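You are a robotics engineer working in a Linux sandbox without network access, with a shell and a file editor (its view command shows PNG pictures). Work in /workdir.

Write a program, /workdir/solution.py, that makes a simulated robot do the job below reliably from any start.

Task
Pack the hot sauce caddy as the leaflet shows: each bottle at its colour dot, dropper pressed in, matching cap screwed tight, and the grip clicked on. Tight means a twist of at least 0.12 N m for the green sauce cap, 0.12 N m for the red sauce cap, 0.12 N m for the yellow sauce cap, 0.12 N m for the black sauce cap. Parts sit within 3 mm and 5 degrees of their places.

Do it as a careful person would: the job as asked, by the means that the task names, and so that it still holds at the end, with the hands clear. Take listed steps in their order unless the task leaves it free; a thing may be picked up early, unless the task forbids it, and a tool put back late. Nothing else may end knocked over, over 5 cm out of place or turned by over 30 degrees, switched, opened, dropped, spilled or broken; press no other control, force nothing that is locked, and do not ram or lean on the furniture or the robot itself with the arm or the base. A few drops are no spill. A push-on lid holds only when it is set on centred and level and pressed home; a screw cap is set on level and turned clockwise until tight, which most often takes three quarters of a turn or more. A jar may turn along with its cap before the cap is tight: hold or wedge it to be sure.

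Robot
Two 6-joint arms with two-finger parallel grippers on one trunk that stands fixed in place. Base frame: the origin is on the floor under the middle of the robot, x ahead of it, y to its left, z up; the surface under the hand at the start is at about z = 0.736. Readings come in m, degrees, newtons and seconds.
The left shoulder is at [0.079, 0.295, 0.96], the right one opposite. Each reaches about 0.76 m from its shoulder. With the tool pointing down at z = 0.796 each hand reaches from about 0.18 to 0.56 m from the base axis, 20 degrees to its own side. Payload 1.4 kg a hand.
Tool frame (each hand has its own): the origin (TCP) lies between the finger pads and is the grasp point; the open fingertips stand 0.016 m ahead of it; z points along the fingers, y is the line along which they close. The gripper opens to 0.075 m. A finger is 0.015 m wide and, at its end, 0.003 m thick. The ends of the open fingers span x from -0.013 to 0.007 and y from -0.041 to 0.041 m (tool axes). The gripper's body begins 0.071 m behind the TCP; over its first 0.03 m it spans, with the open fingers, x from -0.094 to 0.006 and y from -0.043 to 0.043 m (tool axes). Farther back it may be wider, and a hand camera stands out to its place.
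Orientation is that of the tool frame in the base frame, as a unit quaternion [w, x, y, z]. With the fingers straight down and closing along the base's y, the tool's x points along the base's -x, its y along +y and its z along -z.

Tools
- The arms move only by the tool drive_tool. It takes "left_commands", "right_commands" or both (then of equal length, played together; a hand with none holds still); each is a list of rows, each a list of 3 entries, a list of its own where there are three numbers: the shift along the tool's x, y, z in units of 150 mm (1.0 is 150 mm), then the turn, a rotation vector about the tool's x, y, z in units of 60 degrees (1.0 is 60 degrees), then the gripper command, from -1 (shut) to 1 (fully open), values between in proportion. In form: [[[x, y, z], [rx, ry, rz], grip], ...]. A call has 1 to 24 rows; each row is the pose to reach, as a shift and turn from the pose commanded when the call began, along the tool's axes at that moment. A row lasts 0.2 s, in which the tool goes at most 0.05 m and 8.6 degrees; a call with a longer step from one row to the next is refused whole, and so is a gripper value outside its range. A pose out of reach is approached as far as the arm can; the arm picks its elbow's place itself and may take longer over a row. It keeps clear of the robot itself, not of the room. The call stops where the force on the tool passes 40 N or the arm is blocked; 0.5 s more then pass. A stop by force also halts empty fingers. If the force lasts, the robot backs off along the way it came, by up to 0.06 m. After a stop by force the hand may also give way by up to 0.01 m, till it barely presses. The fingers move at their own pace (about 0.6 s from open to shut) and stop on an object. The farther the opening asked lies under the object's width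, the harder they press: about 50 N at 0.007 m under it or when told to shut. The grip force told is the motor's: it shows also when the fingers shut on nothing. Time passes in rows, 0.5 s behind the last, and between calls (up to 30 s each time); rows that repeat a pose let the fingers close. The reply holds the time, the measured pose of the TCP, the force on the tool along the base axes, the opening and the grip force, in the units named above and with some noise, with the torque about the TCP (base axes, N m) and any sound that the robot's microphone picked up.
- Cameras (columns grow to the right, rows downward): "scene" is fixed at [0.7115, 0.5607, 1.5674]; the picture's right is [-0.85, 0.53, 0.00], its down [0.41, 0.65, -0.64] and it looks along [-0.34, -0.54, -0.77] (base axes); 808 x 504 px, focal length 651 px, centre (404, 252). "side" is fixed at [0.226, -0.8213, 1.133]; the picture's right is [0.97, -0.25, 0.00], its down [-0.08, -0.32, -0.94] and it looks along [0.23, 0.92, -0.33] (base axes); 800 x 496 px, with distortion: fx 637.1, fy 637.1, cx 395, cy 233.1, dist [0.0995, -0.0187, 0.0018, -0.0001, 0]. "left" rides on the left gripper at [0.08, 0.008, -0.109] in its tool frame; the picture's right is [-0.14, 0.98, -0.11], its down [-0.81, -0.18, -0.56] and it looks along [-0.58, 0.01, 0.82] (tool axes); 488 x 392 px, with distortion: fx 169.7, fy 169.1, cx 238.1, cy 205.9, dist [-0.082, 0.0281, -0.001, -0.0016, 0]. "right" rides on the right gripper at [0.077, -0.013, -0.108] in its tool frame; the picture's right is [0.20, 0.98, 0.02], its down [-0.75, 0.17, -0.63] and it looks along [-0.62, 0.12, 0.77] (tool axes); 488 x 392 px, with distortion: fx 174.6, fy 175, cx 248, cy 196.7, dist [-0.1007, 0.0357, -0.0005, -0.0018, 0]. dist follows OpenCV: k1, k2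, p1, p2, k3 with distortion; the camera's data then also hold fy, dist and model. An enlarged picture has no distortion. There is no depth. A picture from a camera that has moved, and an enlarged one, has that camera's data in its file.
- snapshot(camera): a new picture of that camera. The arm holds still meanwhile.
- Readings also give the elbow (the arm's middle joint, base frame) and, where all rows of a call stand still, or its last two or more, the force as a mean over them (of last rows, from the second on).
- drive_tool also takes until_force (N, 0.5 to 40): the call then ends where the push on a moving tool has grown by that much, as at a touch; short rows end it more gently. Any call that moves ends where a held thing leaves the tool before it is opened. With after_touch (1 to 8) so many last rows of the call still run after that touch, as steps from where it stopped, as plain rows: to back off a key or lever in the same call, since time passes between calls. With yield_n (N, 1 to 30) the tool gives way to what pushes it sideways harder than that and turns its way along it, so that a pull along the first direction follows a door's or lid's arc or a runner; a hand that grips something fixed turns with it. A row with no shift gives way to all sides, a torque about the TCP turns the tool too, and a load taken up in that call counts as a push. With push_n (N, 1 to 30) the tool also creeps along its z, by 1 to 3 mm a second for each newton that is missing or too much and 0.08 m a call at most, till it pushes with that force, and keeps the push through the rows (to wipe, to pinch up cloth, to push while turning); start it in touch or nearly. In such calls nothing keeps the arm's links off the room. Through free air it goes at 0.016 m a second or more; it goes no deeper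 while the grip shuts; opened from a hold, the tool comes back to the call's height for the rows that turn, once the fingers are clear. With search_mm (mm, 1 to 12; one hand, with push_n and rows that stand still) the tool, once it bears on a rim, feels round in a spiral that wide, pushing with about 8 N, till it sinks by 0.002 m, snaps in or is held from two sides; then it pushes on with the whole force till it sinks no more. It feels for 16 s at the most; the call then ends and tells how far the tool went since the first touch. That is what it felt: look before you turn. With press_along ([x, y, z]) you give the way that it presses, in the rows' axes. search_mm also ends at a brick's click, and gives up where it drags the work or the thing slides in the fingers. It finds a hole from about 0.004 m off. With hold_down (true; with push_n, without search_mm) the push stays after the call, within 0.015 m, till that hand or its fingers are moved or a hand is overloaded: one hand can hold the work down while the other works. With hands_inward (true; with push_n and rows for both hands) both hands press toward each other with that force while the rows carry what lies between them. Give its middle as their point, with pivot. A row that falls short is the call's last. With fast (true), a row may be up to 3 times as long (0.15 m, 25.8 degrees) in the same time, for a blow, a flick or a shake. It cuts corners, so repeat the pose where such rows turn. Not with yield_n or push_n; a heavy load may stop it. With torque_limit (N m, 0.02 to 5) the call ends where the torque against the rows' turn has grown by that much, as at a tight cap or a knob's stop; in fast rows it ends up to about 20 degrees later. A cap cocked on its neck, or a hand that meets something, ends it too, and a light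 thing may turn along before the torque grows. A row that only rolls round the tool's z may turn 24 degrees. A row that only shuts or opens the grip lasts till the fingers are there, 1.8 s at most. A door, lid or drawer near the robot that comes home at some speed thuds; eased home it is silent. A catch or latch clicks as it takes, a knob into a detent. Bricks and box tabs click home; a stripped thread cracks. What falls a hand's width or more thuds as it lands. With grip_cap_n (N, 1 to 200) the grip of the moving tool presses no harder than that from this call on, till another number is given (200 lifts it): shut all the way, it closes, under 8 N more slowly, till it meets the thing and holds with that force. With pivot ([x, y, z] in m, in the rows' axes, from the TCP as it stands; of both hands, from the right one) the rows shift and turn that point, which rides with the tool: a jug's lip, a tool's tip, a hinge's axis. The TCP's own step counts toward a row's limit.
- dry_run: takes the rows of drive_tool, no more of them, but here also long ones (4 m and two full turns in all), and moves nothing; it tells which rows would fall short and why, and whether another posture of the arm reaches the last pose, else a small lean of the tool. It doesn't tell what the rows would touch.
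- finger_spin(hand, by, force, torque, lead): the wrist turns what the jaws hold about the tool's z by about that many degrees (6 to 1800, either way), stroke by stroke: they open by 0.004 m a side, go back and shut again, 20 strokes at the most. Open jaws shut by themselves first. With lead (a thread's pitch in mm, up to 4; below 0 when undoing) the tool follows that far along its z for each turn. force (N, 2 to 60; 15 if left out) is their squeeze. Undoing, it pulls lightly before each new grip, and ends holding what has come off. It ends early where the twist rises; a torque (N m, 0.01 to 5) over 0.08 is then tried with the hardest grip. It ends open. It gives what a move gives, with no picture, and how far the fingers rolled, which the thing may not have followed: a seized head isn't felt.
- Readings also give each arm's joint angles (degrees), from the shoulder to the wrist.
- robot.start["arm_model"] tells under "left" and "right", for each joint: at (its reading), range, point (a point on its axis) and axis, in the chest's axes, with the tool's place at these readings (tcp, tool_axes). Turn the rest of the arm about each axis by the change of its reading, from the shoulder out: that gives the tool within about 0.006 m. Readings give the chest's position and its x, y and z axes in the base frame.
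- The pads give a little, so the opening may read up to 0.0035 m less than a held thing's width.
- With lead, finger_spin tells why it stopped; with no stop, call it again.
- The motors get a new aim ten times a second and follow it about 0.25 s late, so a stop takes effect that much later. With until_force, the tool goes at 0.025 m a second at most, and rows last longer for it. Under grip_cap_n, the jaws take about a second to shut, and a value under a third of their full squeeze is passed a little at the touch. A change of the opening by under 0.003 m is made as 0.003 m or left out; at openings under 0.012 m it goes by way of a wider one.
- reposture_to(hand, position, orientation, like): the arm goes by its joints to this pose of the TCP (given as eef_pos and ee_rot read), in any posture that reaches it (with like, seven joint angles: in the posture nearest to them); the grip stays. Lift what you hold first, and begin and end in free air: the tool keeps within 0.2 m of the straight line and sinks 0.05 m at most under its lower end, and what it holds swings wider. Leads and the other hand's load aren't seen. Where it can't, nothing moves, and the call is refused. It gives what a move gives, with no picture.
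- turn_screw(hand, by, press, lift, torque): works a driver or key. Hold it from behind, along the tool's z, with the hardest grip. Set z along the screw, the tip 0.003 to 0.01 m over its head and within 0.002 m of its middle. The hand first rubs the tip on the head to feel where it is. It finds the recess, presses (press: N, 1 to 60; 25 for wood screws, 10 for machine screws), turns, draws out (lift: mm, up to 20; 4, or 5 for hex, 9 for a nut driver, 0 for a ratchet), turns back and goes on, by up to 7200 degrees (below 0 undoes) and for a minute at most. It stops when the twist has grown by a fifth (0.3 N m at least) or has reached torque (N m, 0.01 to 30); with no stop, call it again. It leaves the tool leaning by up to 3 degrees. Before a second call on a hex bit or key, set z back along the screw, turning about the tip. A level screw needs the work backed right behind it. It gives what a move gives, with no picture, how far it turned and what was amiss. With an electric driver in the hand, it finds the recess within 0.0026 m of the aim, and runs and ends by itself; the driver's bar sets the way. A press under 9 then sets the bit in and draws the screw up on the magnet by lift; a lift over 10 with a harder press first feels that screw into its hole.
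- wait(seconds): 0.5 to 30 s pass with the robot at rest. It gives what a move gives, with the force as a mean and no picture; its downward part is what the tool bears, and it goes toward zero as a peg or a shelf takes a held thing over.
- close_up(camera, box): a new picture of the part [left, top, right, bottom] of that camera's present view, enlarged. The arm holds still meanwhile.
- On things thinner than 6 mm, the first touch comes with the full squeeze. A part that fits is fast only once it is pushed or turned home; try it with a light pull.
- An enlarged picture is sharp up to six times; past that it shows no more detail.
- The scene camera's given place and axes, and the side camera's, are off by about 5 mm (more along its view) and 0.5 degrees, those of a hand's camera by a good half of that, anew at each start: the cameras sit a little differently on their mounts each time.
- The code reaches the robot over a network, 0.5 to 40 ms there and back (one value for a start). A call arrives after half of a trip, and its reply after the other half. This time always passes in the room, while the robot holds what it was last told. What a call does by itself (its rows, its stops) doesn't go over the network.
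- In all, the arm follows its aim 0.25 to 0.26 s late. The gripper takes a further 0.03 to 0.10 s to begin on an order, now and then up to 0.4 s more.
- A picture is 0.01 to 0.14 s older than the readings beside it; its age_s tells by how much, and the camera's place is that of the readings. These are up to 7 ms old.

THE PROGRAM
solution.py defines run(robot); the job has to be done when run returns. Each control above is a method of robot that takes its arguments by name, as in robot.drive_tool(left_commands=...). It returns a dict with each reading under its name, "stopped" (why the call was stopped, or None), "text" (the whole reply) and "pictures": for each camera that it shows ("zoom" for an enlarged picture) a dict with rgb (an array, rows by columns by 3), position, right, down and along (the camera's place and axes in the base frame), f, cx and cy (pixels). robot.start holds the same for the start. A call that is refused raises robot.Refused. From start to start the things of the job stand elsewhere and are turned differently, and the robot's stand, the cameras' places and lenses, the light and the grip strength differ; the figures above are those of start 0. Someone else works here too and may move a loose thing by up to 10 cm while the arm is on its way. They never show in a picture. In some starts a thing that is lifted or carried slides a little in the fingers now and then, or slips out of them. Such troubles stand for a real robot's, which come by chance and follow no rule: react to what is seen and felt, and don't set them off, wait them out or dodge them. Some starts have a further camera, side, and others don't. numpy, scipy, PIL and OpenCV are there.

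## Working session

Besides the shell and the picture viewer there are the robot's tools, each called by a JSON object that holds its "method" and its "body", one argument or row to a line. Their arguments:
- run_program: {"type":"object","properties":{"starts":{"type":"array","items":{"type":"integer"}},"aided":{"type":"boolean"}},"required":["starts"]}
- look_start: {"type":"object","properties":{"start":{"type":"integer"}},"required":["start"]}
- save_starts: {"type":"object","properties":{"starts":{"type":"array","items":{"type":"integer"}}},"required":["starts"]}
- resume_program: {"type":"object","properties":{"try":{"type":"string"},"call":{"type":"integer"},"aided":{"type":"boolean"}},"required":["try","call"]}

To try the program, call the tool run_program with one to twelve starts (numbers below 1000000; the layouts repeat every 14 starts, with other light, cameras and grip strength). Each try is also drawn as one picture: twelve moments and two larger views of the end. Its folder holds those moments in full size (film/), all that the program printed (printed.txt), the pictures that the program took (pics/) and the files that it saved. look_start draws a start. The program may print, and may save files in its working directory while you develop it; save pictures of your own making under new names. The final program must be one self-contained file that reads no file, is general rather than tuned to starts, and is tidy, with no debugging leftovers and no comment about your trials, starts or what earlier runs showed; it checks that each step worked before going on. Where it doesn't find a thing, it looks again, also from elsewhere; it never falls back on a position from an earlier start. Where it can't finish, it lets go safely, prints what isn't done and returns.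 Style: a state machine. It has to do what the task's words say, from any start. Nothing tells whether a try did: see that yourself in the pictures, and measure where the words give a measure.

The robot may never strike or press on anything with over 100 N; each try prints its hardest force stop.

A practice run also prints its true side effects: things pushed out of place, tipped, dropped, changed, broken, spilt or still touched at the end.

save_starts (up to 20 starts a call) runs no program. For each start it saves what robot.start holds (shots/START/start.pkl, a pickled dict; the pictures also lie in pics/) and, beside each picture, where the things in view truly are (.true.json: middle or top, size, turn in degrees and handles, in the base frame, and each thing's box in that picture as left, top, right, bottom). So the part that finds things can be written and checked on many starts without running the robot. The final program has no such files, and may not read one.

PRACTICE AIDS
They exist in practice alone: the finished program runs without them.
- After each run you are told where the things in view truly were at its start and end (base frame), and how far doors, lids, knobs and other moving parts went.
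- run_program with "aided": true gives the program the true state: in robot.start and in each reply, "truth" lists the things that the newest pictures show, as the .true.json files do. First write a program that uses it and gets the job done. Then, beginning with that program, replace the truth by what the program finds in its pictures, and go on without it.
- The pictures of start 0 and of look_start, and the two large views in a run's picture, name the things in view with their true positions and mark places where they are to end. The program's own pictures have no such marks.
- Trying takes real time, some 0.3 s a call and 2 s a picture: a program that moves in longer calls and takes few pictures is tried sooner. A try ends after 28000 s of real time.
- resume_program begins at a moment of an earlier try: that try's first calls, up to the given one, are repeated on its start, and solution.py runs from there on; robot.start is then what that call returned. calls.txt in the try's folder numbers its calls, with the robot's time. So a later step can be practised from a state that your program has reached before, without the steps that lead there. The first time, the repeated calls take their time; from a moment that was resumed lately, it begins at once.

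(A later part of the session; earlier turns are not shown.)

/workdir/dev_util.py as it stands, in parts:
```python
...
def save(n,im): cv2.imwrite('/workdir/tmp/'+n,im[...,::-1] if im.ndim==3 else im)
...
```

```bash
cd /workdir; for d in runs/065_start40{2,3,4,5,6,7} runs/066_start4{08,09,10,11,12,13}; do cmp -s solution.py $d/solution.py && echo "$d same file: $(tr '\n' '|' < $d/printed.txt | cut -c1-420)"; done; python -m py_compile solution.py && echo compiles; grep -n -E "^(import|from) " solution.py; echo "--- leftovers:"; grep -n -i -E "debug|# DEV|open\(|pickle|truth|\.save\(|imwrite|imread|np\.load|TODO|earlier run|trial" solution.py; echo "--- prints:"; grep -n "print(" solution.py; sed -n 1,22p solution.py; tail -45 solution.py
```

```text
runs/065_start402 same file: CADDY: the left arm was stopped: stopped in row 7 (left hand): the held thing left the tool; the commanded pose is now the measured one|DIVIDERS: the right arm was stopped: stopped in row 6 (right hand): the held thing left the tool; the commanded pose is now the measured one|BOTTLES: the left arm was stopped: stopped in row 6 (left hand): the held thing left the tool; the commanded pose is now the measured one|DROPP
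runs/065_start403 same file: The caddy is packed.|
runs/065_start404 same file: The caddy is packed.|
runs/065_start405 same file: CAPS: the left arm was stopped: stopped in row 15 (left hand): the held thing left the tool; the commanded pose is now the measured one|CAPS: the red cap isn't in sight|CAPS: the red cap isn't in sight|CAPS: the red cap isn't in sight|CAPS: the red cap isn't in sight|CAPS: the red cap isn't in sight|CAPS: the red cap isn't in sight|CAPS: the red cap isn't in sight|CAPS: the red cap isn't in sight|CAPS: the red cap is
runs/065_start406 same file: GRIP: the grip isn't where it was|The caddy is packed.|
runs/065_start407 same file: DROPPERS: the dropper isn't where it was|The caddy is packed.|
runs/066_start408 same file: The caddy is packed.|
runs/066_start409 same file: The caddy is packed.|
runs/066_start410 same file: DIVIDERS: the right arm was stopped: stopped in row 1 (right hand): the arm was blocked (forearm on something outside); the commanded pose is now the measured one|DIVIDERS: something holds the right hand back|The caddy is packed.|
runs/066_start411 same file: TIGHTEN: the fingers missed the black bottle|The caddy is packed.|
runs/066_start412 same file: DROPPERS: the dropper isn't where it was|The caddy is packed.|
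runs/066_start413 same file: CAPS: the red cap isn't where it was|The caddy is packed.|
compiles
2:import contextlib
3:import itertools
4:import os
5:from collections import Counter, namedtuple
6:from enum import Enum, auto
7:from functools import cache, cached_property
8:from types import SimpleNamespace
12:import cv2
13:import numpy as np
14:from scipy.optimize import least_squares
15:from scipy.sparse.csgraph import dijkstra
16:from scipy.spatial import ConvexHull
17:from scipy.spatial.transform import Rotation
--- leftovers:
--- prints:
2354:                print(f"{state.name}: {trouble}")
2359:        print("Not done: " + ", ".join(self.undone()) if self.undone() else "The caddy is packed.")
"""Packs the hot sauce caddy: dividers, bottles, droppers, caps and the grip."""
import contextlib
import itertools
import os
from collections import Counter, namedtuple
from enum import Enum, auto
from functools import cache, cached_property
from types import SimpleNamespace

os.environ.setdefault("OPENBLAS_NUM_THREADS", "1")

import cv2
import numpy as np
from scipy.optimize import least_squares
from scipy.sparse.csgraph import dijkstra
from scipy.spatial import ConvexHull
from scipy.spatial.transform import Rotation

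cv2.setNumThreads(1)

MM = 1e-3
DEG = np.pi / 180
            if arm.held:
                worker.engage(arm)
                afresh = self.tries[part] % 3 == 0 and part.kind is not TALL_DIVIDER
                if arm.held is part and not afresh and np.isfinite(planner.seating(arm)).any():
                    return True
                worker.put_aside()
        direct = planner.delivery(part)
        if direct.cost > 4 and self.make_way(part):
            return False
        plan = direct if direct.cost < 7 or part.entered else min(direct, planner.staging(part), key=lambda p: p.cost)
        worker.take(part, plan)
        if plan is not direct:
            worker.put_down(plan.goal)
        return plan is direct

    def make_way(self, part):
        """Moves a loose neighbour aside if a part is much easier to take without it; tells whether it did."""
        station, effort = self.station, self.planner.effort(part)
        for other in station.known():
            loose = other.base and not other.entered and other not in (part, station.tall, station.low)
            if loose and norm((other.centre - part.centre)[:2]) < 0.14:
                if Planner(station, without=other).effort(part) < min(effort - 2.5, 0.7 * effort):
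                    plan = self.planner.staging(other, shun=(part, station.caddy))
                    if np.isfinite(plan.cost):
                        self.worker.take(other, plan)
                        self.worker.put_down(plan.goal)
                        return True
        return False

    def judge(self, part):
        """Notes whether a part sits well, and if so, ties it to its seat."""
        misfit, seat = part.misfit(), part.seat
        centred = misfit.aside < np.interp(self.tries[part], (3, 9), (1.7 * MM, 2.8 * MM))
        home = part.clicked if part.fitting.clicks else centred and misfit.above < 2.4 * MM and misfit.tilt < 4 * DEG
        part.entered = part.entered and part.in_seat()
        part.fitted = part.entered and home
        if part.fitted and part.kind is not TALL_DIVIDER:
            aside = (inv(seat) @ part.pose)[:3, 3] * [1, 1, 0] * (part.kind is BOTTLE)
            self.station.attach(part, part.base.frame, part.play / 3, seat @ pose(p=aside))
        elif not part.entered:
            self.station.attach(part, self.station.table, spread(1, 1, 1, 1))


def run(robot):
    Job(robot).run()
```

```bash
cd /workdir; python - <<'E'
from PIL import Image
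M=Image.new('RGB',(1280,1200))
for i,s in enumerate((404,406,407)):
    im=Image.open(f'runs/065_start{s}/film.png').convert('RGB')
    M.paste(im.crop((0,im.height-400,1280,im.height)),(0,400*i))
M.save('tmp/ends065.png')
E
```

```text
(no output)
```

View /workdir/tmp/ends065.png

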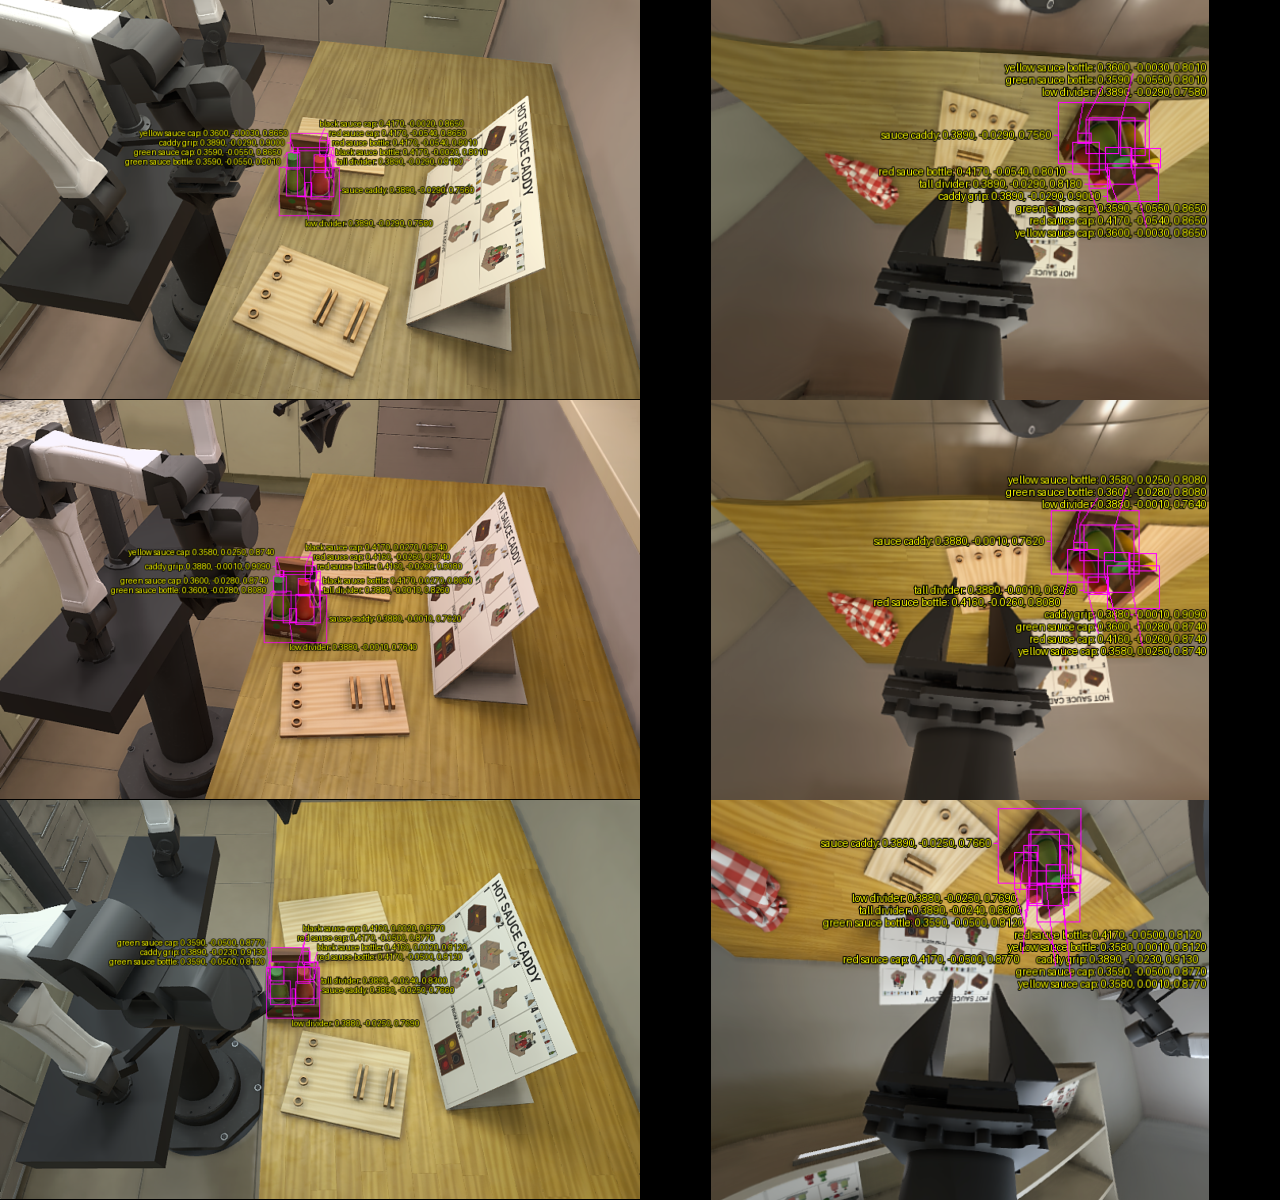

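```bash
cd /workdir; cut -c1-130 runs/065_start402/printed.txt; sort runs/065_start405/printed.txt | cut -c1-130 | uniq -c; cmp solution.py runs/066_start413/solution.py && echo "final in place"
```

```text
CADDY: the left arm was stopped: stopped in row 7 (left hand): the held thing left the tool; the commanded pose is now the measure
DIVIDERS: the right arm was stopped: stopped in row 6 (right hand): the held thing left the tool; the commanded pose is now the me
BOTTLES: the left arm was stopped: stopped in row 6 (left hand): the held thing left the tool; the commanded pose is now the measu
DROPPERS: something holds the right hand back
GRIP: no hand can move the grip as it seems to lie
The caddy is packed.
      1 CAPS: the left arm was stopped: stopped in row 15 (left hand): the held thing left the tool; the commanded pose is now the measure
      1 CAPS: the red cap has been tried too often
      9 CAPS: the red cap isn't in sight
      1 Not done: grip, red cap
final in place
```

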